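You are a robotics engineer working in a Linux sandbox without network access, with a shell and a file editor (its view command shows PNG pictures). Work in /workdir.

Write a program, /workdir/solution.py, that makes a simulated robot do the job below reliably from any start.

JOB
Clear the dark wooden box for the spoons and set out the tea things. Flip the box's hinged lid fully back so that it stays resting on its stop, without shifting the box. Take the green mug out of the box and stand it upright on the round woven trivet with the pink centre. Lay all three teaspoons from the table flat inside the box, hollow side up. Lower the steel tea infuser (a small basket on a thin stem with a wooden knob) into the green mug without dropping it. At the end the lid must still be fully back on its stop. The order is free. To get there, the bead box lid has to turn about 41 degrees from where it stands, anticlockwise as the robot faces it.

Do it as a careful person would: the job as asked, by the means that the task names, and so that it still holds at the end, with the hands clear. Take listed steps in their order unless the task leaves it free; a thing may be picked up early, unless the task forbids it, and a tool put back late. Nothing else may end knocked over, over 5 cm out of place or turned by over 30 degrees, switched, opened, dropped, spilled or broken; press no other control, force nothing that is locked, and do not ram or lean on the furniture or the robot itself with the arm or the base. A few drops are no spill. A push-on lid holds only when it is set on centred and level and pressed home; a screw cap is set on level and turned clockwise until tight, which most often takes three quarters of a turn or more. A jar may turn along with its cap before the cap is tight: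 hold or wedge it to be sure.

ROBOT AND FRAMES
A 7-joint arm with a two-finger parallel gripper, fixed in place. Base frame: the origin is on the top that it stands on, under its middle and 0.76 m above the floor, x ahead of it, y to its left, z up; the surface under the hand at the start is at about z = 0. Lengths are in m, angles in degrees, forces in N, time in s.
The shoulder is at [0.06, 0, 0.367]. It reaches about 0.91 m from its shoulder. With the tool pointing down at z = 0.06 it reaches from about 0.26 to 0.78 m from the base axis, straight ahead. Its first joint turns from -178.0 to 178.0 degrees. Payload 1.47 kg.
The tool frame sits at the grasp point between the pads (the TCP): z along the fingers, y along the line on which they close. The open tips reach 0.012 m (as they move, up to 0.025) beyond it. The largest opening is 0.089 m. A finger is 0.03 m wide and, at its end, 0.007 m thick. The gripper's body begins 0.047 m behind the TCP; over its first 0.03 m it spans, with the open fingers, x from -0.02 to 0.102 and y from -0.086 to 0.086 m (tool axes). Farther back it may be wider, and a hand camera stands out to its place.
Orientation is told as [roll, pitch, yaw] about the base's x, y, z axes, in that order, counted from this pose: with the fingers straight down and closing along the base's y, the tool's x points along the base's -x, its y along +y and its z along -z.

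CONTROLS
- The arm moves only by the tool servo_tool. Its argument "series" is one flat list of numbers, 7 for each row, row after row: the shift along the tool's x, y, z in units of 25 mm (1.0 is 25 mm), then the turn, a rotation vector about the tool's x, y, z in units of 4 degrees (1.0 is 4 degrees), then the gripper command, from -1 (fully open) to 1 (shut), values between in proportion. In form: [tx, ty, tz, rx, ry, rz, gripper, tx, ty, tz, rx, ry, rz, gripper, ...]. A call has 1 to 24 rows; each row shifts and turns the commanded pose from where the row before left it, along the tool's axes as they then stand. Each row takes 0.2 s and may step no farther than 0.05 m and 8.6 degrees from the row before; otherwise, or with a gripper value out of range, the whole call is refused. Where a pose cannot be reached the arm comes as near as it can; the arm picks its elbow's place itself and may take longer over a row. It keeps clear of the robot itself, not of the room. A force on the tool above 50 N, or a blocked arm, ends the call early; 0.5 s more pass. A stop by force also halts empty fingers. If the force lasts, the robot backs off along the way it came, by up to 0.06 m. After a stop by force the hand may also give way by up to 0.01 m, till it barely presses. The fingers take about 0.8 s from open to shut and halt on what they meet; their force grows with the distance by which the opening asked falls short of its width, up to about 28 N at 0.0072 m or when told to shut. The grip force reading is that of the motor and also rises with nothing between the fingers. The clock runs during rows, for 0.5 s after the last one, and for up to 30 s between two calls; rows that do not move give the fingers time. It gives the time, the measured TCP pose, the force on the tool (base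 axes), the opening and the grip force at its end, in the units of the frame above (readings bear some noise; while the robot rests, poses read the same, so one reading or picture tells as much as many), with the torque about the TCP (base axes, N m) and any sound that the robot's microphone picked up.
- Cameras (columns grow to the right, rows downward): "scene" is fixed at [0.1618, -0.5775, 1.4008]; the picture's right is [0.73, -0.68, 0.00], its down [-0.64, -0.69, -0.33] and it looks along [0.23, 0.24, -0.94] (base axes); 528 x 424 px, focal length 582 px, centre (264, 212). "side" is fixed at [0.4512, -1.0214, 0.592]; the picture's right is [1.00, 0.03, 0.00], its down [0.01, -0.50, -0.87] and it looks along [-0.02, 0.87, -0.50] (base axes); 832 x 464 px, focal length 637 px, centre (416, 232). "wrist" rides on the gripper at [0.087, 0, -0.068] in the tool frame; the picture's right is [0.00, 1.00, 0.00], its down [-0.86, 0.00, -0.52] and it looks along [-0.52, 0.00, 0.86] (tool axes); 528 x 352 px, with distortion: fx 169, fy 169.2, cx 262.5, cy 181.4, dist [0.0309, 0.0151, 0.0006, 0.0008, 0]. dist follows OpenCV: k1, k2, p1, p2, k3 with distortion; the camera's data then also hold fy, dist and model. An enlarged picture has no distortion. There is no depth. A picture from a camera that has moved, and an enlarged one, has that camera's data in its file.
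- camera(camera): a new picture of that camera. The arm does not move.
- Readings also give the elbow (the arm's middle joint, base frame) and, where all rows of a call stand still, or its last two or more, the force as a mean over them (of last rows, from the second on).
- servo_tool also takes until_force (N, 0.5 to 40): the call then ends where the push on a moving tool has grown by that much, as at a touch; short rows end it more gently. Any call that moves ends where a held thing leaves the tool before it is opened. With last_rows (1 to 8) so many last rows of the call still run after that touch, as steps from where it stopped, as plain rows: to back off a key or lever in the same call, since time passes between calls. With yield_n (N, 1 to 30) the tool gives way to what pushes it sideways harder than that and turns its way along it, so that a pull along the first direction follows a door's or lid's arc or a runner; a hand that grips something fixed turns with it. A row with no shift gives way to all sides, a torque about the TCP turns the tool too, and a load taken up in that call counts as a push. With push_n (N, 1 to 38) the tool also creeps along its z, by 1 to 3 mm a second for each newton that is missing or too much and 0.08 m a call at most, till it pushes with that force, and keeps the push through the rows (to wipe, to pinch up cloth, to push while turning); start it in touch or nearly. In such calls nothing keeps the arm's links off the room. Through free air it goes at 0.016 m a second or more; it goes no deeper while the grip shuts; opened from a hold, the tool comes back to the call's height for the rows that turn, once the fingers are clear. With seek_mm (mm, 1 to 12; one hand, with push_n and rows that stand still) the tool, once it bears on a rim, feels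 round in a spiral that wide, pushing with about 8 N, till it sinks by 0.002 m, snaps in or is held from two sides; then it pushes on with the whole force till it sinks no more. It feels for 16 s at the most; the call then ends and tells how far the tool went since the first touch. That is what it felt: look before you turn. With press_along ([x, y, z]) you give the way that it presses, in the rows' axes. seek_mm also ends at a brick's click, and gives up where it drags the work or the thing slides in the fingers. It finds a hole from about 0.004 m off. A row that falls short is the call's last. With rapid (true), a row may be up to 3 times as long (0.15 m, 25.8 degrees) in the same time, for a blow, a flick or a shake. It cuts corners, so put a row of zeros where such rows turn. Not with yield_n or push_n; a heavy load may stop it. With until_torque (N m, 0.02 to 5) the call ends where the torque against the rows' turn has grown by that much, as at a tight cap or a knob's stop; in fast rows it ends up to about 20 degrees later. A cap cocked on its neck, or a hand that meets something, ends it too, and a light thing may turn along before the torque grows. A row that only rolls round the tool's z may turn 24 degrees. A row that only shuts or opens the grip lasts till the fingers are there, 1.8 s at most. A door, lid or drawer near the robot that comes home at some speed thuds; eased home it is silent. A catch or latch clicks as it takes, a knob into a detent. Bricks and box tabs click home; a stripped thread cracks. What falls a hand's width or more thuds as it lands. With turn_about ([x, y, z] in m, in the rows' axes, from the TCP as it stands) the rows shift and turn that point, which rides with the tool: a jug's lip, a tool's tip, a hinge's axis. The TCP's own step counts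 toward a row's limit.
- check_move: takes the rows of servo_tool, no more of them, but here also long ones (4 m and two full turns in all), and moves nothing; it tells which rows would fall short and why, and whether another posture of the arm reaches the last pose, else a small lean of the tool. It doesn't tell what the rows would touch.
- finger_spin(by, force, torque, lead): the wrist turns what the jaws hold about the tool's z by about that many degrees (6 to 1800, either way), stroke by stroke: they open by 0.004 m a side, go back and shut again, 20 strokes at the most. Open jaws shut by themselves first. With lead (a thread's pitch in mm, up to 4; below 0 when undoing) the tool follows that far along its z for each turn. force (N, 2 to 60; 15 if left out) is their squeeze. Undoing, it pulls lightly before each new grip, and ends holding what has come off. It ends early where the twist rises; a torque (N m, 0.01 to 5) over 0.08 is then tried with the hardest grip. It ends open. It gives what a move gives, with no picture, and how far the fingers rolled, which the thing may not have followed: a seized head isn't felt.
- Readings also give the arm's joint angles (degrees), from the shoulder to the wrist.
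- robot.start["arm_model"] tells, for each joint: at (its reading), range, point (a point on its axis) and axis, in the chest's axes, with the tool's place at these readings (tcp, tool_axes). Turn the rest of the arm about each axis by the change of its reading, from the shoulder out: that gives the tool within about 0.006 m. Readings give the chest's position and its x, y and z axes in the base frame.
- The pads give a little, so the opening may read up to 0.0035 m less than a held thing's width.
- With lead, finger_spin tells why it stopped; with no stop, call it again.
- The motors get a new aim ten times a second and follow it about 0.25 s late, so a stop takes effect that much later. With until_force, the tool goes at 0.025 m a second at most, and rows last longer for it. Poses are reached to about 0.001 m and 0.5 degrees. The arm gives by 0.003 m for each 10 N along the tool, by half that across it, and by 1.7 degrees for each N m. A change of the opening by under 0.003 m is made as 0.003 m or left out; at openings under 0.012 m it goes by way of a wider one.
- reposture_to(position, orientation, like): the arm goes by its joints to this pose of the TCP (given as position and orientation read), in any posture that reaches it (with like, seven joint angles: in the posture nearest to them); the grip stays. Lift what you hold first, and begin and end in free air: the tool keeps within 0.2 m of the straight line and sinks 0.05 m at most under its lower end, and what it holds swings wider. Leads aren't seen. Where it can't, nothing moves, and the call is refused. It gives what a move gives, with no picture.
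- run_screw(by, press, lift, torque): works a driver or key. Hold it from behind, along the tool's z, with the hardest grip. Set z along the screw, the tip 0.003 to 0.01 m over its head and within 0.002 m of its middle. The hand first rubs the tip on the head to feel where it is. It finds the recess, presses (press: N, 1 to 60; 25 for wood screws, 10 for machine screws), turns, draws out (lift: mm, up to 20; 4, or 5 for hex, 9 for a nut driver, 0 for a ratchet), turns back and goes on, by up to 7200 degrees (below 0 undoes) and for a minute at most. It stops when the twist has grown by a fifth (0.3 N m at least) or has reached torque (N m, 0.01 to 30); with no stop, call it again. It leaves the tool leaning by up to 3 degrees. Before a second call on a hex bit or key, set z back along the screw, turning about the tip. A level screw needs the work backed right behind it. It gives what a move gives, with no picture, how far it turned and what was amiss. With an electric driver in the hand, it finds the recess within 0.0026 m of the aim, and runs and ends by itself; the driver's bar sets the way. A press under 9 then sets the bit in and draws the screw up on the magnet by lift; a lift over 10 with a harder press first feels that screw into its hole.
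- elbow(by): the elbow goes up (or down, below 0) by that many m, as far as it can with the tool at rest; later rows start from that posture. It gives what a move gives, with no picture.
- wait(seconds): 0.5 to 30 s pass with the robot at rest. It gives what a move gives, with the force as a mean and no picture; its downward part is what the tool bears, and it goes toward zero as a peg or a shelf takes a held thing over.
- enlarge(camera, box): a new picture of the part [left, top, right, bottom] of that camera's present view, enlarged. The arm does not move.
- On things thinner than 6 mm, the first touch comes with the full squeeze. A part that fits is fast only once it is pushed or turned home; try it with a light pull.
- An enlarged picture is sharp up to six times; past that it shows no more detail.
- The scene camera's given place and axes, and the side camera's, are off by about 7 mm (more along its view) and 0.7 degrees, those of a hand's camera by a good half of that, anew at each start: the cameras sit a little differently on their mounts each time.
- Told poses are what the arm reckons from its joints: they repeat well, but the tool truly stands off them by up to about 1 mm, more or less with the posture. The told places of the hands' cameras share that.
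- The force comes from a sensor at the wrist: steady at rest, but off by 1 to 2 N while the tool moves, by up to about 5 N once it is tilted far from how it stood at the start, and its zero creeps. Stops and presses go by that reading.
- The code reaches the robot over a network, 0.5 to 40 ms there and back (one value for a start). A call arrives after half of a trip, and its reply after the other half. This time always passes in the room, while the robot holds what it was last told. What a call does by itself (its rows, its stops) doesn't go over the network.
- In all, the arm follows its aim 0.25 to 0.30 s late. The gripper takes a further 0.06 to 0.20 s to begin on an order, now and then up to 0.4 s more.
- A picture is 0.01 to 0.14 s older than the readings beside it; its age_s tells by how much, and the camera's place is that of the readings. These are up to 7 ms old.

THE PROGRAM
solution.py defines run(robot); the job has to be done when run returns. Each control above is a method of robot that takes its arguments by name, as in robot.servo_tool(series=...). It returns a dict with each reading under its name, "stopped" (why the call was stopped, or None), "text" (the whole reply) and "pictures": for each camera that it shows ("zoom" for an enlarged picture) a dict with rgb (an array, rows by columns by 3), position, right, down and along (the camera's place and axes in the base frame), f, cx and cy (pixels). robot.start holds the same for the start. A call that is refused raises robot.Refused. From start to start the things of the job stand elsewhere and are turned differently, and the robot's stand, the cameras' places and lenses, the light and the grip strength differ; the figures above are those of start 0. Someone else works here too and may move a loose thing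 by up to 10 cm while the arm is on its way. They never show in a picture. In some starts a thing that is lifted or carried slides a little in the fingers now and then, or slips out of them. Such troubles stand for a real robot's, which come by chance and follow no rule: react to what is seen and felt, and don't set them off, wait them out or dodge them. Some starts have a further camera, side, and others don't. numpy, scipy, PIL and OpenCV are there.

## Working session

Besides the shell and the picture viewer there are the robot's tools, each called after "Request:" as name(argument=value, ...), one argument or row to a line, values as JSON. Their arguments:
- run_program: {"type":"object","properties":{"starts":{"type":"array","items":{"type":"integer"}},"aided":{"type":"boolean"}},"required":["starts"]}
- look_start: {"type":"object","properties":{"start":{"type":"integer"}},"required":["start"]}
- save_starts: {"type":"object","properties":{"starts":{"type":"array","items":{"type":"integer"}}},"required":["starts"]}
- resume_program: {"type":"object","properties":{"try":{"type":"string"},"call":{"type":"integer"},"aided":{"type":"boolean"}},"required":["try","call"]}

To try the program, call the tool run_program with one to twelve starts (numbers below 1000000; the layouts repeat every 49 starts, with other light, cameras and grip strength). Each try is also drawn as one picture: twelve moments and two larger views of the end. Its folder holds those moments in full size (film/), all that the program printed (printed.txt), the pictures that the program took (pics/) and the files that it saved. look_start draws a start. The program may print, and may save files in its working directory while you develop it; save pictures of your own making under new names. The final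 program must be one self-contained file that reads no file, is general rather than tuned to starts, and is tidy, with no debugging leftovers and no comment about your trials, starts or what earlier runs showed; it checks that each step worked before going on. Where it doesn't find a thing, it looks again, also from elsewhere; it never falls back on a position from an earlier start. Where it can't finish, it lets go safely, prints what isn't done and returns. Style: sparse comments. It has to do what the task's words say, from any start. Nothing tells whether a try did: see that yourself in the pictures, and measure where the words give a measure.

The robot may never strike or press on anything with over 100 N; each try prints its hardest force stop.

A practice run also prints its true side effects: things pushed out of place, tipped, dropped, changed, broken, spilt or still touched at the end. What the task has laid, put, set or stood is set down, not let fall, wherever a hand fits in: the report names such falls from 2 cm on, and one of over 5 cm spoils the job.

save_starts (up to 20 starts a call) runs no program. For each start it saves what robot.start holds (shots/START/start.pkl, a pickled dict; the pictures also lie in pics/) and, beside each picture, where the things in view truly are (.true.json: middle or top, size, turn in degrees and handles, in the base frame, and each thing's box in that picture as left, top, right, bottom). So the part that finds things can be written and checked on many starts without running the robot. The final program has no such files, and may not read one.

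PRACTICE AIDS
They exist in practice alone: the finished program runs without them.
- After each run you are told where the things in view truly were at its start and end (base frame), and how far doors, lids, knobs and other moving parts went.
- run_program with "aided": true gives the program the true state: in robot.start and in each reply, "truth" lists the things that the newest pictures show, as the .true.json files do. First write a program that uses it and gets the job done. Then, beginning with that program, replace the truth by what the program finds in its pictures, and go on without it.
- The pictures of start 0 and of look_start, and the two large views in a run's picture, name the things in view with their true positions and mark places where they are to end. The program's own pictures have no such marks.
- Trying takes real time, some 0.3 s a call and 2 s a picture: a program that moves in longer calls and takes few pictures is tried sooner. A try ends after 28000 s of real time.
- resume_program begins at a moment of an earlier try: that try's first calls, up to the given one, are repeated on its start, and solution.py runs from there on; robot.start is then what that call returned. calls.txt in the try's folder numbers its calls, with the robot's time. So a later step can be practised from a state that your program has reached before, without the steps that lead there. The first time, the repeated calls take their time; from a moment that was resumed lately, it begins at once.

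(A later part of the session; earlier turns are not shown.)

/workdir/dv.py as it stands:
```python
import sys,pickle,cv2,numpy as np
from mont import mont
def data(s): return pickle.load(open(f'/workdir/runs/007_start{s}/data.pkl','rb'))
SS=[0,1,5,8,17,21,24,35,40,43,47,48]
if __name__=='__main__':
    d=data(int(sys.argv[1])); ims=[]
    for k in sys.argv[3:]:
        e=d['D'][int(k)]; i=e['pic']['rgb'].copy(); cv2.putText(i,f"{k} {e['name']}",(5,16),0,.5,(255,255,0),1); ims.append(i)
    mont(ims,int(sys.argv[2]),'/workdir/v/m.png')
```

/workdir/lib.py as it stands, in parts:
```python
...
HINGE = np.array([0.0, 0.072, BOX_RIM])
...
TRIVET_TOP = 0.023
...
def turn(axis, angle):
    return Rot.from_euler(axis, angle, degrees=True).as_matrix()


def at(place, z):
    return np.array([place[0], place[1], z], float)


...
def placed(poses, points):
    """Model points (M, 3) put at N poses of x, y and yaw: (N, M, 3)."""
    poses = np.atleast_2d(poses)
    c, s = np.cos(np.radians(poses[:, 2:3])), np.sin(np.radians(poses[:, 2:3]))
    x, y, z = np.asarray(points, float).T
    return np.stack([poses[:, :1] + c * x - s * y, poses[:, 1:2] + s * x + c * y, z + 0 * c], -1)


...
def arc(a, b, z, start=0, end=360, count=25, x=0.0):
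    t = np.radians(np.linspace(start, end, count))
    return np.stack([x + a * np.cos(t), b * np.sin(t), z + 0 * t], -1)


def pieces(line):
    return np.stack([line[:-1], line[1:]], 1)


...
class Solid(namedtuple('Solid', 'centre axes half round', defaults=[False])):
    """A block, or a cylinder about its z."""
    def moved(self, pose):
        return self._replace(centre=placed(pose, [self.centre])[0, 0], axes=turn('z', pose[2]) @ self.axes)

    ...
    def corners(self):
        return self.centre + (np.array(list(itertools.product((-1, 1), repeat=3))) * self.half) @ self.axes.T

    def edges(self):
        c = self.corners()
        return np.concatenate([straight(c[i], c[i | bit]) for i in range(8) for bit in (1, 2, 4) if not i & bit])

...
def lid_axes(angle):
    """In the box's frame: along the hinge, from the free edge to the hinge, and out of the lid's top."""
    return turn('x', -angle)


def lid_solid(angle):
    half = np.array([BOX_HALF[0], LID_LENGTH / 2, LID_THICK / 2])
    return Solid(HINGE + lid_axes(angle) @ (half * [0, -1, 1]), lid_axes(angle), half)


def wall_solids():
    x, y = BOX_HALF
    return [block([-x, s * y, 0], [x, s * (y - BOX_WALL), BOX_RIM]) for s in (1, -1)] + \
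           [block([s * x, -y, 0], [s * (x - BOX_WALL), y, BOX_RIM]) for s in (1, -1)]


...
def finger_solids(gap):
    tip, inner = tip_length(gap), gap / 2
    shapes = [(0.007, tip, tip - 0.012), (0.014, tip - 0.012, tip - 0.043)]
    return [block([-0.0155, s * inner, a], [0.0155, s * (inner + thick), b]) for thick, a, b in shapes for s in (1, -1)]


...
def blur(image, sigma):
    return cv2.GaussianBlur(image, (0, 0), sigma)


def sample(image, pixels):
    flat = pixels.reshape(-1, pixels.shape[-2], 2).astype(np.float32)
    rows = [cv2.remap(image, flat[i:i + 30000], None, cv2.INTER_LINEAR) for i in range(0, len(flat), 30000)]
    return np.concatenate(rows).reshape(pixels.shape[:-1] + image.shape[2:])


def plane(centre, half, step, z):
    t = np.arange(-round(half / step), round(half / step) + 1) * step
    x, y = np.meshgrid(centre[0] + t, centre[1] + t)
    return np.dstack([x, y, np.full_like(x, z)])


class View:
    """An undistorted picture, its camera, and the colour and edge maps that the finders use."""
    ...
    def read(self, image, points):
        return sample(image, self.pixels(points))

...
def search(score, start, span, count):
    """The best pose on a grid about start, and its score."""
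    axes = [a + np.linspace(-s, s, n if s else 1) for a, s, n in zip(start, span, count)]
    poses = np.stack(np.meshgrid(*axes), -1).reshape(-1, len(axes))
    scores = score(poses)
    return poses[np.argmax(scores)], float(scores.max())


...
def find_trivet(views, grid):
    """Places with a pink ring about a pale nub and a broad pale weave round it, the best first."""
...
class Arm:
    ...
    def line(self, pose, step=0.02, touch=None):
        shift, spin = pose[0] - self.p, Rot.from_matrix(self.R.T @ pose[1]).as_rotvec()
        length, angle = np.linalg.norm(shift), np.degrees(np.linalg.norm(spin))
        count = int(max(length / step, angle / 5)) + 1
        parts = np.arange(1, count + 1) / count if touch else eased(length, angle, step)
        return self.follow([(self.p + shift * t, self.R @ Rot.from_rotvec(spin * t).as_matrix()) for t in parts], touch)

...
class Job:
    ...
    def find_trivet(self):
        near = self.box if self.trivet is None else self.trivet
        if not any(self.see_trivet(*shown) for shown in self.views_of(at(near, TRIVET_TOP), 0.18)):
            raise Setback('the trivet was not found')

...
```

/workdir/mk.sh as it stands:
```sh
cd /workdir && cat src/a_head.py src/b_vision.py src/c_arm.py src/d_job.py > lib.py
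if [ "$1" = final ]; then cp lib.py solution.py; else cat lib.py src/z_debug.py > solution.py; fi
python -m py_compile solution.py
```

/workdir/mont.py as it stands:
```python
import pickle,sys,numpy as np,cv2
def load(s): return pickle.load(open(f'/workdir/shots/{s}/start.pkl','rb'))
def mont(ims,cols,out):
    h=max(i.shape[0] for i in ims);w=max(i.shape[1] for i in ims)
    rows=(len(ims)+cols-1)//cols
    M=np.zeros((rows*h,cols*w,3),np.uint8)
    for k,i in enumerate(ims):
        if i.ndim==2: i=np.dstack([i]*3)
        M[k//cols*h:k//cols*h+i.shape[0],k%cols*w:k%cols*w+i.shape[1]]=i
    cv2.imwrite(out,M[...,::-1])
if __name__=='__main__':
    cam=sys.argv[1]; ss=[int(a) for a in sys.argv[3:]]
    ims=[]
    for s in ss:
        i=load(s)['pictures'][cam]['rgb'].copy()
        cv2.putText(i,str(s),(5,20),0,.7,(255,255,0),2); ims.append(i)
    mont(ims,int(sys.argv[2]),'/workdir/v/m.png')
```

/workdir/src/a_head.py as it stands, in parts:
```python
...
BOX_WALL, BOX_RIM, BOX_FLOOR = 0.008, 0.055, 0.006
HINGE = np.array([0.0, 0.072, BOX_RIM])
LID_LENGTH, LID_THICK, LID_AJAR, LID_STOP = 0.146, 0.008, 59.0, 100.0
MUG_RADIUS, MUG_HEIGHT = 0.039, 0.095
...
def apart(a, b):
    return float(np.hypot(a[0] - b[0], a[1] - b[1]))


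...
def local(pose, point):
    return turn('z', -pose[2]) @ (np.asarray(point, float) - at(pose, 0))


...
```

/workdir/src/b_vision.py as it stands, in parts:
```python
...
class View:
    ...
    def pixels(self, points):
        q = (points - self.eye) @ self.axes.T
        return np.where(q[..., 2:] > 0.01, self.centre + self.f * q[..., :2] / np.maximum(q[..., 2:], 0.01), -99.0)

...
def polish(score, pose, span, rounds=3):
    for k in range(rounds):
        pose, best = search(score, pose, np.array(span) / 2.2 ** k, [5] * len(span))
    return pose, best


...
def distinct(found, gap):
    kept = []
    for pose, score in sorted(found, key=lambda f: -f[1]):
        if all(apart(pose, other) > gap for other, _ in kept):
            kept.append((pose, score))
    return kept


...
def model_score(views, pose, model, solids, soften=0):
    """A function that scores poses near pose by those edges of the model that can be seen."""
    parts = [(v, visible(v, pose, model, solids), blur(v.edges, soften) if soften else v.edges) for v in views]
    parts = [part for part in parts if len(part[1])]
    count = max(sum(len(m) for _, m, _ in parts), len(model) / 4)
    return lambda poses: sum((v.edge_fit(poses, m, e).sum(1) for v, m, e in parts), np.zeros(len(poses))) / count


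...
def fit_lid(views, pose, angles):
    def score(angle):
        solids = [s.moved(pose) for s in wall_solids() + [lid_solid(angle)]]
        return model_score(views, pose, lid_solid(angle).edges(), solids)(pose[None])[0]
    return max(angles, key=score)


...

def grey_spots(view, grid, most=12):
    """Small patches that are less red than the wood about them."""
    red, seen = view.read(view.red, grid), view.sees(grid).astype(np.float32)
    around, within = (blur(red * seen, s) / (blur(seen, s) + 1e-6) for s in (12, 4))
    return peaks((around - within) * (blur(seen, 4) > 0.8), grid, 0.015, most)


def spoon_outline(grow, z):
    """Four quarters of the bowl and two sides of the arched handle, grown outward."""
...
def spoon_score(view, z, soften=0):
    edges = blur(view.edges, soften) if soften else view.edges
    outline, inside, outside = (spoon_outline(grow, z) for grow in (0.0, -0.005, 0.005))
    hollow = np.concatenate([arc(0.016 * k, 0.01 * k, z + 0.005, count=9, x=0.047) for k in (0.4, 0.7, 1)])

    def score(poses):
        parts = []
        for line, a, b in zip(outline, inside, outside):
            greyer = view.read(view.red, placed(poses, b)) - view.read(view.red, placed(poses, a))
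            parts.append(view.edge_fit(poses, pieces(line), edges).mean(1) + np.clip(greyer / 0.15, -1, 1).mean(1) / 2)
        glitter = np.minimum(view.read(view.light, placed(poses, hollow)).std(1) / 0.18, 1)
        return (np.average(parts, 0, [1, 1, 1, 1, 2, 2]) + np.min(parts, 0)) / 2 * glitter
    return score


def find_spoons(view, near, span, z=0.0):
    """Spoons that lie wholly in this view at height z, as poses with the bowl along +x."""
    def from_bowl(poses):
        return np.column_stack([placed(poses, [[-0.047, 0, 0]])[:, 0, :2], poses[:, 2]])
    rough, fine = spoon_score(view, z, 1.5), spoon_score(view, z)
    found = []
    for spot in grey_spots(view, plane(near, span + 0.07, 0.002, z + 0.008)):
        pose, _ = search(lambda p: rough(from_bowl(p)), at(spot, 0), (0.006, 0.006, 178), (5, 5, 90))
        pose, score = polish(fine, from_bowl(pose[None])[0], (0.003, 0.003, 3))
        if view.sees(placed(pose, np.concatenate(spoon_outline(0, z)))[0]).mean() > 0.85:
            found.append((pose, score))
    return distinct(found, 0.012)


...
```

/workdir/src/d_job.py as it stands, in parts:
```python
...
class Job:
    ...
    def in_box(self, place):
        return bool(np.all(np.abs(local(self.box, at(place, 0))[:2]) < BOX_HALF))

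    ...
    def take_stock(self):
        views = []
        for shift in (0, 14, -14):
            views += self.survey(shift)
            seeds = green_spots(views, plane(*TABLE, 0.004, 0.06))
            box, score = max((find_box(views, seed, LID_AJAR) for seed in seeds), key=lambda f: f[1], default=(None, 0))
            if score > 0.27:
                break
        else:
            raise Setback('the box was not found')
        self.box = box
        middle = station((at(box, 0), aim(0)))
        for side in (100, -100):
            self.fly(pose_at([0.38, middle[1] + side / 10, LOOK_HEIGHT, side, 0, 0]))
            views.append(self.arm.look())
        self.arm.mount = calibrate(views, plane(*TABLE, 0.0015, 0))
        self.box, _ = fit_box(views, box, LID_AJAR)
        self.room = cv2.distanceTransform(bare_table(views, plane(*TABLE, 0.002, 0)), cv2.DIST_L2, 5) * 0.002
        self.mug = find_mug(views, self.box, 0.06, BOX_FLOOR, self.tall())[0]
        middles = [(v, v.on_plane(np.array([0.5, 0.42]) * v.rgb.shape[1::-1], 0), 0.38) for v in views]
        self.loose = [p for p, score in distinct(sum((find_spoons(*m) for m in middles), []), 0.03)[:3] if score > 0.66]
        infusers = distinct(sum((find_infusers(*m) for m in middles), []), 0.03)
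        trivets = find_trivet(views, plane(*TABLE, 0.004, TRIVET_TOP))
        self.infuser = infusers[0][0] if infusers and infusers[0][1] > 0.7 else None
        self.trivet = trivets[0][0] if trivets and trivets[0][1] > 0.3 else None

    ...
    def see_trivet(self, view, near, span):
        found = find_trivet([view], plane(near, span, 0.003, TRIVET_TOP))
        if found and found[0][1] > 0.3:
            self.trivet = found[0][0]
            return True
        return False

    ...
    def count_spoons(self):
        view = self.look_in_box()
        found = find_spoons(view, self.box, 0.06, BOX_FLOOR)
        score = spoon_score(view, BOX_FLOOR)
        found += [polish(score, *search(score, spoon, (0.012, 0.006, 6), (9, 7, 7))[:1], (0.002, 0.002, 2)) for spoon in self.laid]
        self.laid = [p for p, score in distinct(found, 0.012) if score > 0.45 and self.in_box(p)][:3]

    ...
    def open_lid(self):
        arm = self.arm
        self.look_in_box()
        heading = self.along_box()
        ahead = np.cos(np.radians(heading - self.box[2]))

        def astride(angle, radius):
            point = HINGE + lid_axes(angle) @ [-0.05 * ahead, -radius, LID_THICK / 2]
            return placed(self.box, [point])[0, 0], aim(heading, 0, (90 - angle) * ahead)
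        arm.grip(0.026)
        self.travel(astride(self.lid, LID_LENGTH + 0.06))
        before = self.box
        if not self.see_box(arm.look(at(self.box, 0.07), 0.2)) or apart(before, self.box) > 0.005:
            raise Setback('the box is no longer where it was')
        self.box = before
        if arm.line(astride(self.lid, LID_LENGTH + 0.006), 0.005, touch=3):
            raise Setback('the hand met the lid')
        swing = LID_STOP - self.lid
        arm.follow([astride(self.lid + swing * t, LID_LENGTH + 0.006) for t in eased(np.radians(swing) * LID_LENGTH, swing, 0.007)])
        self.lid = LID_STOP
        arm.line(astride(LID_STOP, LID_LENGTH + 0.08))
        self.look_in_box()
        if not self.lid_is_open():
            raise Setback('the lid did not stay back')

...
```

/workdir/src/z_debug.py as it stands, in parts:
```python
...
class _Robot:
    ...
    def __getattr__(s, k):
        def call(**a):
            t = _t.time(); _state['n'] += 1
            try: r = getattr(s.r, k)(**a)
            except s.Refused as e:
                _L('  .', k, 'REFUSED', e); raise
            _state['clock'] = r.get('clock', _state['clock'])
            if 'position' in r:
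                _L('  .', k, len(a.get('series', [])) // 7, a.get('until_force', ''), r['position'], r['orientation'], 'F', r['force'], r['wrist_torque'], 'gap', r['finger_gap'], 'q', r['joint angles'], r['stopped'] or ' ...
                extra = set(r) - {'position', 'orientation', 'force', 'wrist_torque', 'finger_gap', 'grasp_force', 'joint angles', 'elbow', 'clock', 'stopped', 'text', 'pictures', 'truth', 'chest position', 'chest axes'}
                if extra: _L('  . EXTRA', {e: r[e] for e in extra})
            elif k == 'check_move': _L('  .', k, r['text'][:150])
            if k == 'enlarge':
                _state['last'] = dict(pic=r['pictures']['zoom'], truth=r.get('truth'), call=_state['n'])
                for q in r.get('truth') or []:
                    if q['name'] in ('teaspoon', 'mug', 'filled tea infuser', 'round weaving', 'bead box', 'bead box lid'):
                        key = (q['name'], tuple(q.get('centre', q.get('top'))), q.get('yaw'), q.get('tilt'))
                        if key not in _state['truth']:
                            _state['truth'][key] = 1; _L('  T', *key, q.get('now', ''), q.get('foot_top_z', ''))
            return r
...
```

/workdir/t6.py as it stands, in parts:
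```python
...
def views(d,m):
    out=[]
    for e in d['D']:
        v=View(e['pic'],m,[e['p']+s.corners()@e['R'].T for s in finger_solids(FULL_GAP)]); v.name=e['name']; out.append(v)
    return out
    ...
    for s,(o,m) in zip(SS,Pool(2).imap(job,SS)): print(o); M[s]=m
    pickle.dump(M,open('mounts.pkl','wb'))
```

View /workdir/runs/008_start0/film.png

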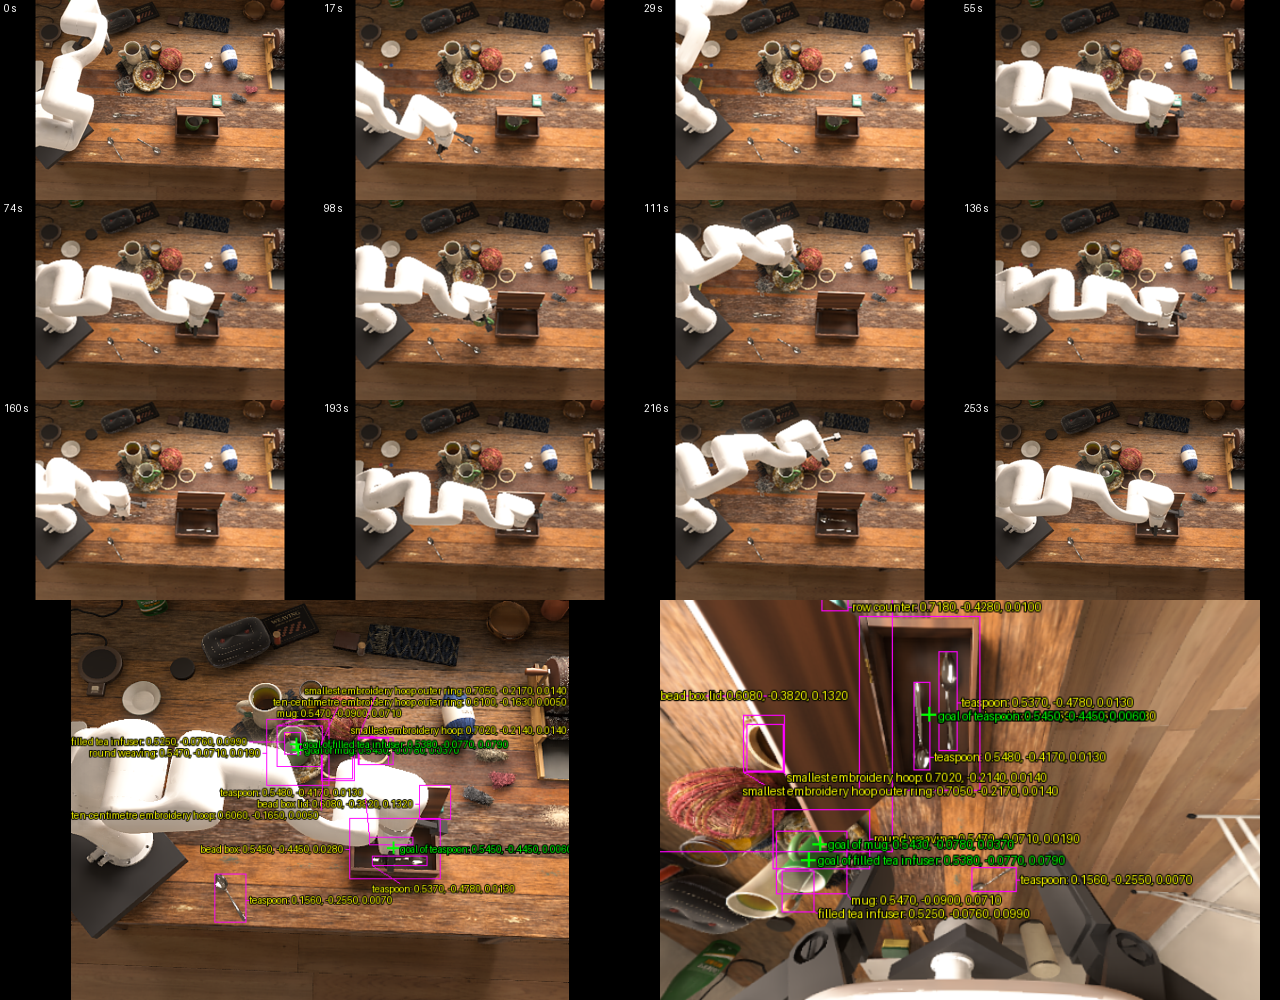

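```bash
cd /workdir && sed -i "s/'chest position', 'chest axes'}/'chest position', 'chest axes', 'mean force'}; extra = {e for e in extra if not e.startswith(('joints allow', 'stopped in'))}/" src/z_debug.py && cat > rv.py <<'E'
import sys,glob,pickle
from lib import *
from mont import mont
def pics(run): return pickle.load(open(glob.glob(f'/workdir/runs/{run}*/pics.pkl')[0],'rb'))
def view(e): return View(e['pic'],e['mount'],[e['p']+s.corners()@e['R'].T for s in finger_solids(e['gap'])])
if __name__=='__main__':
    ims=[]
    for a in sys.argv[2:]:
        run,ks=a.split(':');P=pics(run)
        for k in ks.split(','):
            i=P[int(k)]['pic']['rgb'].copy(); cv2.putText(i,f'{run}:{k}',(5,16),0,.5,(255,255,0),1); ims.append(i)
    mont(ims,int(sys.argv[1]),'/workdir/v/m.png')
E
cat > lv.sh <<'E'
# usage: lv.sh run from to  (calls)
awk -v a=$2 -v b=$3 '{n=substr($2,2)+0; if(n>=a&&n<=b)print}' runs/$1*/log.txt | grep -v EXTRA | sed 's/servo_tool/s/; s/, /,/g; s/the force on the tool changed.*/force/' | cut -c1-${4:-190}
E
sh lv.sh 008 62 70; sh lv.sh 008 100 108;  sh lv.sh 008 85 91; python rv.py 3 008:14,15,19,22,23,24,25,29,33
```

```text
  92.5 #62   . s 5  [0.5325,-0.4276,0.1461] [-0.1,-0.2,97.7] F [-0.1,0.0,-3.2] [0.0,-0.01,-0.01] gap 0.0792 q [-36.9,44.6,-7.1,83.0,6.5,52.8,36.3]    2.3s
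  98.2 #63   . s 24  [0.4132,-0.3073,0.1457] [-0.1,0.0,72.6] F [-0.3,-0.2,-3.1] [0.04,-0.05,-0.01] gap 0.0792 q [-28.6,17.3,-12.3,128.8,6.5,34.4,61.6]    6.1s
 101.7 #64   . s 15  [0.5333,-0.0268,0.1451] [-0.1,0.0,98.0] F [0.1,-0.2,-2.8] [0.04,0.03,-0.01] gap 0.0792 q [-3.5,17.8,0.2,127.7,0.0,34.4,78.7]    5.7s
 101.7 #65   T mug (0.546,-0.04,0.117) -45.0 0  [0.069,0.164]
 101.7 #65   look 18
 101.7 #65   = find_trivet [[[0.5402,-0.0771,0.0] 0.803]]
 103.2 #66   . s 4  [0.5406,-0.078,0.1468] [0.2,0.2,97.9] F [0.1,0.2,-3.1] [-0.03,0.03,0.0] gap 0.0792 q [-7.5,19.6,-1.7,124.5,0.4,36.1,72.7]    2.3s
 103.2 #66 > set_down
 105.3 #67   . s 8 2.5 [0.54,-0.0767,0.1088] [-0.1,0.0,98.0] F [0.1,-0.2,-2.7] [0.03,0.03,-0.01] gap 0.0792 q [-10.0,24.6,0.9,125.0,-0.7,30.4,73.3]    2.9s
 107.8 #68   . s 15 2.5 [0.5396,-0.0764,0.0998] [0.0,0.0,98.0] F [0.1,0.2,-3.2] [-0.04,0.0,0.0] gap 0.0792 q [-9.9,25.8,0.8,125.0,-0.7,29.1,73.4] stopped in row 10: force
 109.1 #69   . s 2  [0.5401,-0.0765,0.1002] [-0.1,0.0,98.0] F [-0.1,0.1,-0.1] [-0.03,0.0,0.01] gap 0.0884 q [-9.9,25.9,0.8,124.9,-0.7,29.2,73.3]    5.2s
 111.1 #70   . s 7  [0.5397,-0.0766,0.1804] [-0.1,0.0,98.0] F [0.1,-0.2,-0.2] [0.03,0.01,-0.02] gap 0.0884 q [-9.7,15.2,0.6,124.1,-0.2,40.7,73.0]    3.6s
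 155.7 #100   look 24
 155.7 #100   = find_spoons [[[0.1545,-0.2548,82.0] 0.982] [[0.3087,-0.1605,136.9463] 0.904] [[0.4424,-0.101,131.5] 0.362] [[0.4292,0.0766,-51.9835] 0.313] [[0.4098,-0.0714,130.7438] 0.287]]
 155.7 #101   . check_move every row is in reach
 155.7 #101 > pick
 157.9 #102   . s 2  [0.3088,-0.1604,0.3003] [0.0,0.0,147.2] F [0.1,-0.3,-0.3] [0.03,0.02,-0.02] gap 0.0304 q [-32.5,-33.6,-0.3,151.7,-0.2,61.9,0.2]    1.1s
 160.1 #103   . s 8  [0.3142,-0.1654,0.1074] [-0.3,-0.2,136.9] F [-0.1,-0.2,0.0] [0.02,-0.02,0.0] gap 0.0304 q [-33.4,0.3,0.3,162.8,1.0,17.0,9.1]    1.7s
 160.1 #104   look 25
 163.8 #105   . s 15 4 [0.3161,-0.1663,0.0342] [0.2,-0.1,137.0] F [-0.1,-0.2,-0.4] [0.03,-0.02,0.0] gap 0.0304 q [-32.2,20.4,-0.6,159.4,0.0,0.4,10.3]    3.2s
 165.1 #106   . s 4 4 [0.3138,-0.1654,0.0277] [0.2,-0.1,137.0] F [0.0,-0.4,-0.1] [0.07,0.01,-0.01] gap 0.0304 q [-32.4,22.0,-0.5,159.4,0.0,-1.2,10.2]    1.1s
 166.4 #107   . s 2  [0.3138,-0.1654,0.0277] [0.2,-0.1,137.0] F [0.0,-0.4,-0.1] [0.05,0.01,0.0] gap 0.0 q [-32.4,22.0,-0.5,159.4,0.0,-1.2,10.2]    1.4s
 168.0 #108   . s 2  [0.3145,-0.1662,0.0275] [0.2,0.4,137.0] F [-0.1,0.0,0.0] [-0.01,-0.01,-0.02] gap 0.03 q [-32.1,22.1,-0.8,159.5,0.0,-2.0,10.3]    1.3s
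 168.0 #108 !! the grip missed
 168.0 #108 > recover
 132.0 #85   . s 6  [0.2871,-0.3482,0.1086] [0.2,0.0,105.8] F [0.2,-0.1,-0.2] [0.02,0.03,-0.02] gap 0.0076 q [-53.7,15.4,-2.9,140.3,1.5,24.4,16.3]    1.5s
 132.0 #85 > lay_in_box
 135.8 #86   . s 15  [0.538,-0.4604,0.1134] [8.0,0.3,135.1] F [0.0,-0.3,0.0] [0.04,0.01,-0.01] gap 0.0076 q [-42.0,53.4,0.5,72.9,-10.4,54.3,9.3]    4.2s
 135.8 #87   T teaspoon (0.544,-0.47,0.093) -45.0 8  [0.083,0.102]
 135.8 #87   look 22
 135.8 #87   = fit_box [[0.5439,-0.4447,314.9818] 0.428]
 136.8 #88   . s 1  [0.5381,-0.4622,0.1098] [8.0,-0.2,135.1] F [0.1,0.0,0.3] [0.01,0.01,-0.02] gap 0.0076 q [-42.1,54.4,0.5,71.6,-10.2,55.1,9.1]    0.8s
 136.8 #88 > set_down
 140.1 #89   . s 14 2.5 [0.5308,-0.469,0.0447] [8.0,-0.2,135.1] F [0.7,-0.3,-0.3] [0.03,0.09,-0.02] gap 0.0076 q [-42.6,61.6,-0.2,69.8,-10.3,49.5,9.0]    2.8s
 142.8 #90   . s 16 2.5 [0.5307,-0.4687,0.0347] [7.9,0.2,134.6] F [0.3,-0.4,0.5] [0.06,0.03,-0.02] gap 0.0076 q [-42.4,62.7,-0.4,69.8,-10.2,48.2,9.6] stopped in row 11: force
 143.9 #91   . s 2  [0.5307,-0.4687,0.0347] [7.9,0.2,134.6] F [0.3,-0.3,0.4] [0.04,0.04,-0.02] gap 0.0145 q [-42.5,62.7,-0.4,69.8,-10.2,48.2,9.6]    1.2s
```

View /workdir/v/m.png

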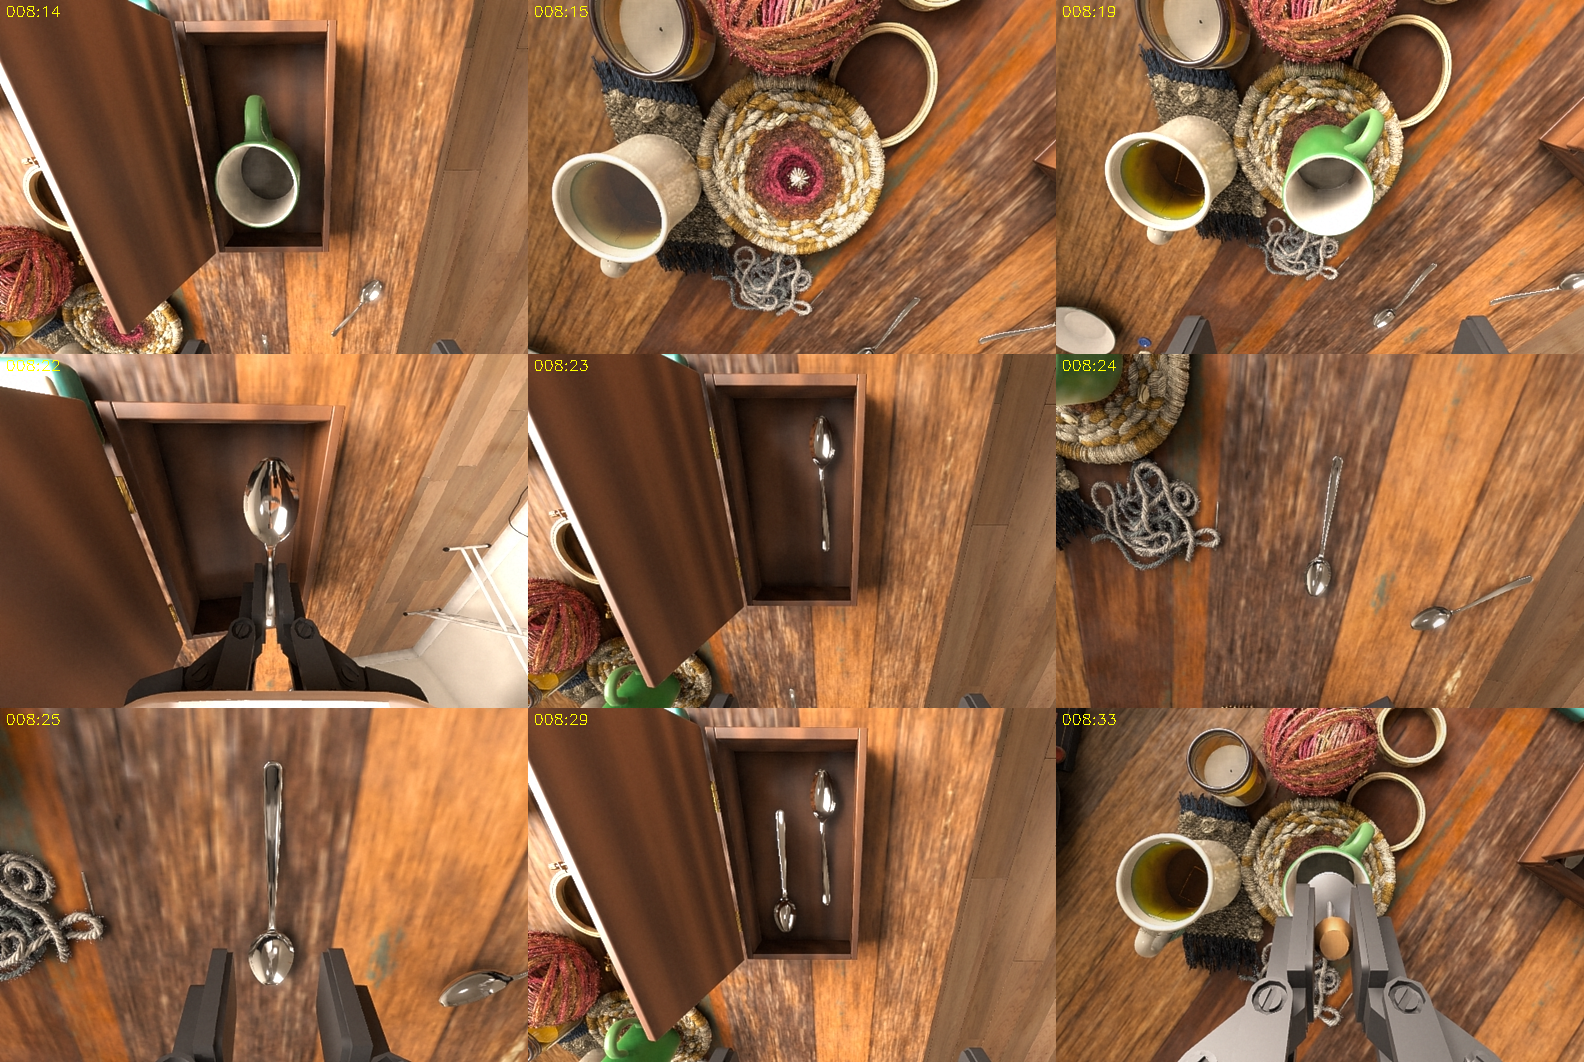

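```bash
cd /workdir && grep " T mug\| T round" runs/008*/log.txt | cut -c1-110; grep -a "mug" runs/005*/printed.txt | tail -3 | cut -c1-300; cat >> rv.py <<'E'
def draw(v,models,k=2,gam=1):
    i=cv2.resize((255*(v.rgb/255)**gam).astype(np.uint8),None,fx=k,fy=k,interpolation=cv2.INTER_CUBIC)
    for P,c in models:
        for a,b in (v.pixels(P)+.5)*k-.5: cv2.line(i,tuple(np.round(a*16).astype(int)),tuple(np.round((a+(b-a)*.6)*16).astype(int)),c,1,cv2.LINE_AA,4)
    return i
def put(pose,m): return placed(np.array(pose,float),m.reshape(-1,3))[0].reshape(-1,2,3)
def spm(z): return np.concatenate([pieces(l) for l in spoon_outline(0,z)])
E
python - <<'E'
from rv import *
P=pics('008');b=np.array([.545,-.445,-45.])
v=view(P[29])
i=draw(v,[(put(b,lid_solid(100).edges()),(0,255,255)),(put([.537,-.478,-45],spm(.006)),(0,255,0)),(put([.548,-.417,132],spm(.006)),(0,255,0))],3,.7)
cv2.imwrite('v/m.png',i[:,:1100,::-1])
for a in np.arange(94,108,1.): 
    sol=[s.moved(b) for s in wall_solids()+[lid_solid(a)]];print(a,round(model_score([v],b,lid_solid(a).edges(),sol)(b[None])[0],2),end='; ')
E
```

```text
   4.2 #3   T mug (0.546, -0.44, 0.054) -45.0 0  [0.006, 0.101]
   4.2 #3   T round weaving (0.547, -0.071, 0.021) -45.0 0  [0.009, 0.033]
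 101.7 #65   T mug (0.546, -0.04, 0.117) -45.0 0  [0.069, 0.164]
 115.6 #74   T mug (0.547, -0.09, 0.071) -45.0 5  [0.017, 0.124]
 115.6 #74   T round weaving (0.547, -0.071, 0.019) -46.0 5  [-0.004, 0.042]
[{'name': 'mug', 'centre': [0.398, 0.322, 0.071], 'size': [0.116, 0.078, 0.095], 'yaw': -45.0, 'tilt': 1, 'foot_top_z': [0.022, 0.12], 'handles': [[0.436, 0.284, 0.08]]}, {'name': 'round weaving', 'centre': [0.387, 0.336, 0.019], 'size': [0.174, 0.188, 0.023], 'yaw': 0.0, 'tilt': 1, 'foot_top_z': [0
94.0 0.1; 95.0 0.1; 96.0 0.12; 97.0 0.11; 98.0 0.13; 99.0 0.17; 100.0 0.31; 101.0 0.37; 102.0 0.2; 103.0 0.21; 104.0 0.42; 105.0 0.22; 106.0 0.15; 107.0 0.25; 
```

View /workdir/v/m.png

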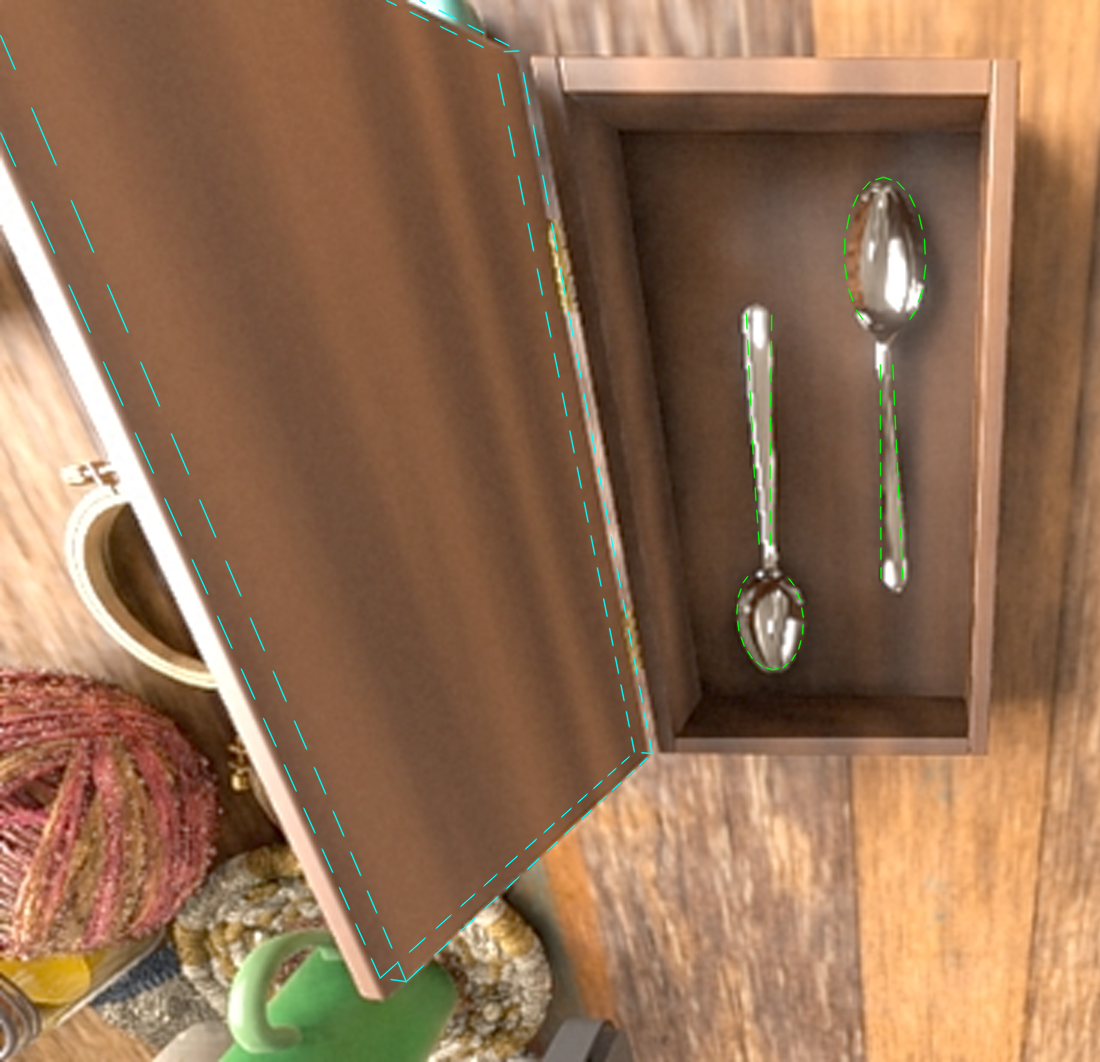

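```bash
cd /workdir && cat > t8.py <<'E'
from rv import *
import lib
from t6 import views,data,SS
M=pickle.load(open('mounts.pkl','rb'))
sets=[]
for s in (0,1,8,24):
    d=data(s);sets.append(([v for v in views(d,M[s]) if v.name in('box1','box2','far','near')],np.array([*d['O'][:2],d['yaw']]),58.6))
P=pics('008');sets.append(([view(P[k]) for k in (14,22,23,29)],np.array([.545,-.445,-45.]),100))
def sc(d0,d1,n0,n1,hx):
    o=[]
    for V,b,a in sets:
        L=Solid(HINGE+lid_axes(a)@[0,-(d0+d1)/2,(n0+n1)/2],lid_axes(a),np.array([hx,(d1-d0)/2,(n1-n0)/2]))
        o.append(model_score(V,b,L.edges(),[s.moved(b) for s in wall_solids()+[L]])(b[None])[0])
    return (np.mean(o[:-1])+o[-1])/2
x=np.array([.002,.154,0,.008,.11])
for it in range(2):
    for k in range(5):
        c=[(sc(*(x+np.eye(5)[k]*e)),e) for e in np.arange(-.004,.0041,.001)];x[k]+=max(c)[1]
    print(x.round(4),max(c)[0])
# trivet
for s in SS:
    d=data(s);tr=[t for t in d['T'] if t['name']=='round weaving'][0]['centre'];o=f'{s} '
    v=[v for v in views(d,M[s]) if v.name=='triv'][0]
    nub=find_trivet([v],plane(tr,.15,.003,TRIVET_TOP))[0][0]
    g=plane(nub,.14,.001,.025);L=v.read(v.light,g);R=v.read(v.red,g)
    tex=blur(np.abs(L-blur(L,3)),3); pale=cv2.morphologyEx(blur(L-3*R,1),cv2.MORPH_CLOSE,np.ones((9,9)));
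    for F in (tex,pale,cv2.morphologyEx(blur(L,1),cv2.MORPH_CLOSE,np.ones((9,9)))):
        rd=lambda p,r:sample(F,(placed(p,arc(r,r,0,count=60))[...,:2]-g[0,0,:2])/.001).mean(1)
        p,_=search(lambda p:rd(p,.078)+rd(p,.084)-rd(p,.096)-rd(p,.102),nub,(.016,.016,0),(17,17,1))
        o+=str(np.round(turn('z',-d['yaw'])@(p-at(tr,0))*1000)[:2])
    print(o)
E
python t8.py
```

```text
[0.003 0.153 0.    0.007 0.109] 0.5193783702165389
[0.003 0.154 0.    0.007 0.109] 0.5346153100925839
0 [-24.  -9.][-1. -0.][-1. -0.]
1 [ 8. -8.][ 2. -4.][16.  8.]
5 [ -2. -12.][ 0. -4.][14.  8.]
8 [-22.  -9.][ 1. -0.][12.  3.]
17 [  2. -11.][ 1. -1.][11.  3.]
21 [  7. -10.][ 3. -4.][17.  8.]
24 [  1. -11.][-1. -1.][-1. -1.]
35 [  4. -14.][ 2. -4.][16.  8.]
40 [ -0. -11.][ 2. -3.][16.  9.]
43 [  7. -10.][-1. -6.][-1. -4.]
47 [  6. -12.][ 2. -4.][18.  8.]
48 [  3. -13.][ 1. -3.][17.  9.]
```

```bash
cd /workdir && python - <<'E'
a=open('src/a_head.py').read()
a=a.replace("0.146, 0.008, 59.0","0.154, 0.007, 59.0")
open('src/a_head.py','w').write(a)
b=open('src/b_vision.py').read()
b=b.replace('''def grey_spots(''','''def trivet_middle(view, nub):
    """The middle of the pale weave's outline, where the trivet does not rock under a load."""
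    grid = plane(nub, 0.13, 0.001, TRIVET_TOP)
    pale = blur(view.read(view.light, grid) - 3 * view.read(view.red, grid), 1)
    pale = cv2.morphologyEx(pale, cv2.MORPH_CLOSE, np.ones((9, 9)))

    def score(poses):
        def ring(r):
            return sample(pale, (placed(poses, arc(r, r, 0, count=60)) - grid[0, 0])[..., :2] / 0.001)
        return np.clip(ring(0.08) + ring(0.085) - ring(0.095) - ring(0.1), 0, 1).mean(1)
    return search(score, nub, (0.014, 0.014, 0), (15, 15, 1))[0]


def grey_spots(''')
b=b.replace('''    hollow = np.concatenate(''','''    ends = np.array([[x, y, z + 0.004] for x in (-0.066, -0.076) for y in (-0.002, 0.002)])
    steel = np.clip(view.red, 0, 0.3) - (0.12 * view.light if z else 0)
    hollow = np.concatenate(''')
b=b.replace("greyer = view.read(view.red, placed(poses, b)) - view.read(view.red, placed(poses, a))","greyer = view.read(steel, placed(poses, b)) - view.read(steel, placed(poses, a))")
b=b.replace("        return (np.average(parts, 0, [1, 1, 1, 1, 2, 2]) + np.min(parts, 0)) / 2 * glitter","        end = np.clip(view.read(steel, placed(poses, ends)) @ [-1, -1, 1, 1] / 0.3, -1, 1)\n        return (0.55 * np.average(parts, 0, [1, 1, 1, 1, 2, 2]) + 0.35 * np.min(parts, 0) + 0.1 * end) * glitter")
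b=b.replace("steel = np.clip(view.red, 0, 0.3) -","steel = view.red -")
b=b.replace('''def find_spoons(view''','''def separate(found):
    """The best of these spoons that do not lie in one another's place."""
    kept = []
    for pose, score in sorted(found, key=lambda f: -f[1]):
        axis = placed(pose, [[x, 0, 0] for x in np.linspace(-0.07, 0.07, 15)])[0]
        if all(np.mean([np.all(np.abs(local(other, p)[:2]) < (0.07, 0.011)) for p in axis]) < 0.3 for other, _ in kept):
            kept.append((pose, score))
    return kept


def find_spoons(view''').replace("    return distinct(found, 0.012)","    return separate(found)")
open('src/b_vision.py','w').write(b)
d=open('src/d_job.py').read()
d=d.replace("self.laid = [p for p, score in distinct(found, 0.012) if score > 0.45 and self.in_box(p)][:3]","self.laid = [p for p, score in separate(found) if score > 0.58 and self.in_box(p)][:3]")
d=d.replace("distinct(sum((find_spoons(*m) for m in middles), []), 0.03)[:3]","separate(sum((find_spoons(*m) for m in middles), []))[:3]")
d=d.replace("""            self.trivet = found[0][0]
            return True""","""            if self.arm.load is None:
                self.trivet = trivet_middle(view, found[0][0])
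            elif apart(self.trivet, found[0][0]) > 0.016:
                self.trivet = found[0][0]
            return True""")
d=d.replace("LID_LENGTH + 0.006","LID_LENGTH + 0.002")
open('src/d_job.py','w').write(d)
E
sh mk.sh; cat > t9.py <<'E'
from rv import *
from t6 import views,data,SS
M=pickle.load(open('mounts.pkl','rb'))
for s in SS:
    d=data(s);tr=[t for t in d['T'] if t['name']=='round weaving'][0]['centre']
    v=[v for v in views(d,M[s]) if v.name=='triv'][0]
    nub=find_trivet([v],plane(tr,.15,.003,TRIVET_TOP))[0][0]
    print(np.round(turn('z',-d['yaw'])@(trivet_middle(v,nub)-at(tr,0))*1000)[:2],end=' ')
P=pics('008');b=np.array([.545,-.445,-45.])
for k in (23,29,34):
    v=view(P[k]);print('\n',fit_lid([v],b,np.arange(90,106,.5)),[(np.round(local(b,at(p,0))[:2]*1000).tolist(),round(p[2]),round(s,2)) for p,s in find_spoons(v,b,.06,BOX_FLOOR)[:5]],end='')
E
python t9.py; OMP_NUM_THREADS=1 python t6.py | grep -v "inf\|triv \[" | cut -c1-200 | sed 's/| mug.*//'
```

```text
[-2.  1.] [2. 2.] [0. 2.] [2. 1.] [1. 2.] [3. 2.] [1. 0.] [ 4. -4.] [-0.  5.] [ 3. -6.] [ 4. -2.] [3. 1.] 
 100.0 [([3.0, -31.0], -44, 0.65), ([7.0, 84.0], 142, 0.54), ([-185.0, 17.0], -52, 0.34), ([-189.0, 57.0], -54, 0.33), ([-56.0, 42.0], -177, 0.18)]
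 100.0 [([-20.0, 23.0], 132, 0.87), ([3.0, -30.0], -45, 0.64), ([-5.0, 83.0], -52, 0.47), ([116.0, 21.0], 42, 0.4), ([-185.0, 17.0], -52, 0.33)]
 100.0 [([-23.0, 21.0], 131, 0.82), ([5.0, -31.0], -44, 0.66), ([-6.0, 83.0], -52, 0.45), ([-96.0, 60.0], 162, 0.33), ([-186.0, 16.0], -52, 0.31)]0 box -1.2,-1.1,0.0 [0.12, 0.5] t5 | -0.7,-0.6,-0.0 0.49 lid 58.5 | -0.2,-0.5,-0.0 0.50 lid 58.5 | -1.0,-1.3,-0.2 0.50 lid 59.0 
   sp [[0.94, 0.92, 0.92, 0.85], [0.95, 0.97, 0.93], [0.77, 0.94, 0.92, 0.84, 0.92, 0.86]] F [(0.49, 'near'), (0.5, 'triv')] t16
1 box -0.2,-0.4,-0.1 [0.48, 0.11, 0.12] t6 | 0.6,0.3,-0.0 0.50 lid 58.5 | 1.0,0.4,0.1 0.50 lid 58.5 | 0.1,-0.0,0.2 0.52 lid 58.5 
   sp [[0.84, 0.98, 1.04, 0.93, 0.84, 0.97, 0.87], [0.91, 0.97, 0.95, 0.88, 0.94, 0.9], [1.03, 0.93, 0.88, 0.6, 0.95, 0.76]] F [(0.49, 'near'), (0.52, 'triv')] t16
5 box -1.0,-0.7,0.0 [0.1, 0.49] t4 | -1.3,0.0,-0.1 0.48 lid 58.5 | -1.3,0.1,-0.2 0.48 lid 58.5 | -1.0,0.0,-0.4 0.49 lid 58.5 
   sp [[0.99, 0.96, 0.97, 0.79, 1.04, 0.99], [0.91, 0.92, 0.94, 0.85, 0.6, 1.0], [0.59, 0.74, 0.69]] F [(0.52, 'near'), (0.54, 'box1')] t14
8 box 0.1,-1.2,-0.2 [0.13, 0.5, 0.48] t6 | 0.0,-0.8,-0.1 0.50 lid 58.5 | 0.3,-0.5,-0.1 0.50 lid 58.5 | -0.6,-1.0,-0.0 0.52 lid 58.5 
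   sp [[0.88, 0.96, 0.99, 0.93, 0.94, 1.04], [1.02, 0.96, 0.88], [1.02, 1.06, 1.02, 1.03]] F [(0.48, 'triv'), (0.49, 'near')] t15
17 box 0.4,0.2,0.2 [0.11, 0.48] t4 | -0.1,-0.3,-0.0 0.44 lid 59.0 | 0.3,-0.3,-0.0 0.42 lid 59.0 | -0.3,0.5,0.1 0.49 lid 58.5 
21 box 0.5,-0.4,-0.2 [0.47, 0.14, 0.15] t5 | 1.2,-0.8,-0.3 0.47 lid 58.5 | 1.2,-0.7,-0.2 0.46 lid 58.0 | 1.2,-1.2,-0.3 0.51 lid 58.5 
   sp [[0.86, 0.82, 0.87, 0.59, 0.97, 0.82], [0.97, 1.01, 0.99, 0.94, 0.98], [0.76, 0.78, 0.41]] F [(0.47, 'near'), (0.54, 'sp1')] t16
24 box 0.1,0.2,-0.2 [0.12, 0.46] t4 | 0.1,0.2,-0.2 0.46 lid 58.5 | 0.4,0.9,0.0 0.44 lid 58.0 | 0.3,-0.1,-0.4 0.51 lid 59.0 
   sp [[0.93], [0.97, 0.98, 0.72], [0.95, 0.93, 0.85, 0.85, 0.96, 0.89]] F [(0.48, 'near'), (0.49, 'near')] t15
35 box 0.8,0.6,-0.1 [0.46, 0.11] t4 | 0.8,0.6,-0.1 0.49 lid 58.5 | 0.8,0.6,-0.1 0.49 lid 58.5 | 0.8,-0.1,0.1 0.51 lid 58.5 
   sp [[0.93, 0.96, 0.93, 0.8, 1.0, 1.02], [0.94, 0.87, 0.8, 0.85], [0.96, 0.98, 0.84, 0.95, 0.78]] F [(0.57, 'sp2'), (0.59, 'near')] t15
40 box 0.2,0.3,0.1 [0.47, 0.1, 0.13] t5 | 0.5,0.6,-0.1 0.48 lid 58.5 | 0.5,1.0,0.0 0.50 lid 58.5 | 0.9,-0.0,0.0 0.48 lid 58.5 
43 box -0.5,-0.8,-0.0 [0.5, 0.16, 0.14] t5 | -0.1,-1.2,-0.2 0.44 lid 58.5 | 0.3,-1.1,-0.2 0.42 lid 58.0 | -0.2,-1.5,-0.5 0.47 lid 58.5 
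47 box 2.1,1.3,0.1 [0.15, 0.46] t4 | 2.4,1.6,0.1 0.47 lid 58.5 | 2.5,2.8,0.3 0.47 lid 58.5 | 2.1,1.3,0.2 0.52 lid 58.5 
   sp [[0.91, 0.8, 0.75, 0.49, 0.76, 0.72, 0.85, 0.68], [0.96, 0.95, 0.99, 0.99, 0.97, 1.0], [1.02, 1.0, 0.81, 0.92, 0.89, 0.83]] F [(0.5, 'sp1'), (0.59, 'near')] t14
48 box 0.8,0.3,-0.1 [0.11, 0.49] t4 | 0.5,-0.1,-0.1 0.46 lid 58.5 | 0.5,0.3,-0.0 0.46 lid 58.0 | 0.8,-0.4,-0.2 0.47 lid 58.5 
   sp [[0.88, 1.0, 1.01, 0.93, 0.78, 0.9], [0.79, 0.74, 0.73, 0.89, 0.77, 0.89], [0.78, 0.94, 0.76, 0.71, 0.58]] F [(0.49, 'triv'), (0.54, 'sp2')] t14
```

```bash
cd /workdir && python - <<'E'
from rv import *
P=pics('008');b=np.array([.545,-.445,-45.])
v=view(P[29]);sc=spoon_score(v,BOX_FLOOR)
for x in np.arange(0,.026,.003):
    p=np.array([*placed(b,[[x,-.029,0]])[0,0,:2],-45.])
    print(round(x,3),polish(sc,p,(.001,.001,2))[1].__round__(2),end=' | ')
print([np.round(local(b,s),3) for s in grey_spots(v,plane(b,.13,.002,.014))])
E
```

```text
0.0 0.6 | 0.003 0.65 | 0.006 0.63 | 0.009 0.58 | 0.012 0.62 | 0.015 0.62 | 0.018 0.61 | 0.021 0.54 | 0.024 0.5 | [array([ 0.057, -0.034,  0.014]), array([-0.072,  0.024,  0.014]), array([0.037, 0.02 , 0.014]), array([-0.041, -0.033,  0.014]), array([0.12 , 0.064, 0.014]), array([-0.004,  0.021,  0.014]), array([-0.03 ,  0.021,  0.014]), array([0.122, 0.025, 0.014]), array([-0.143,  0.041,  0.014]), array([-0.137,  0.01 ,  0.014]), array([-0.086, -0.035,  0.014]), array([0.045, 0.085, 0.014])]
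```

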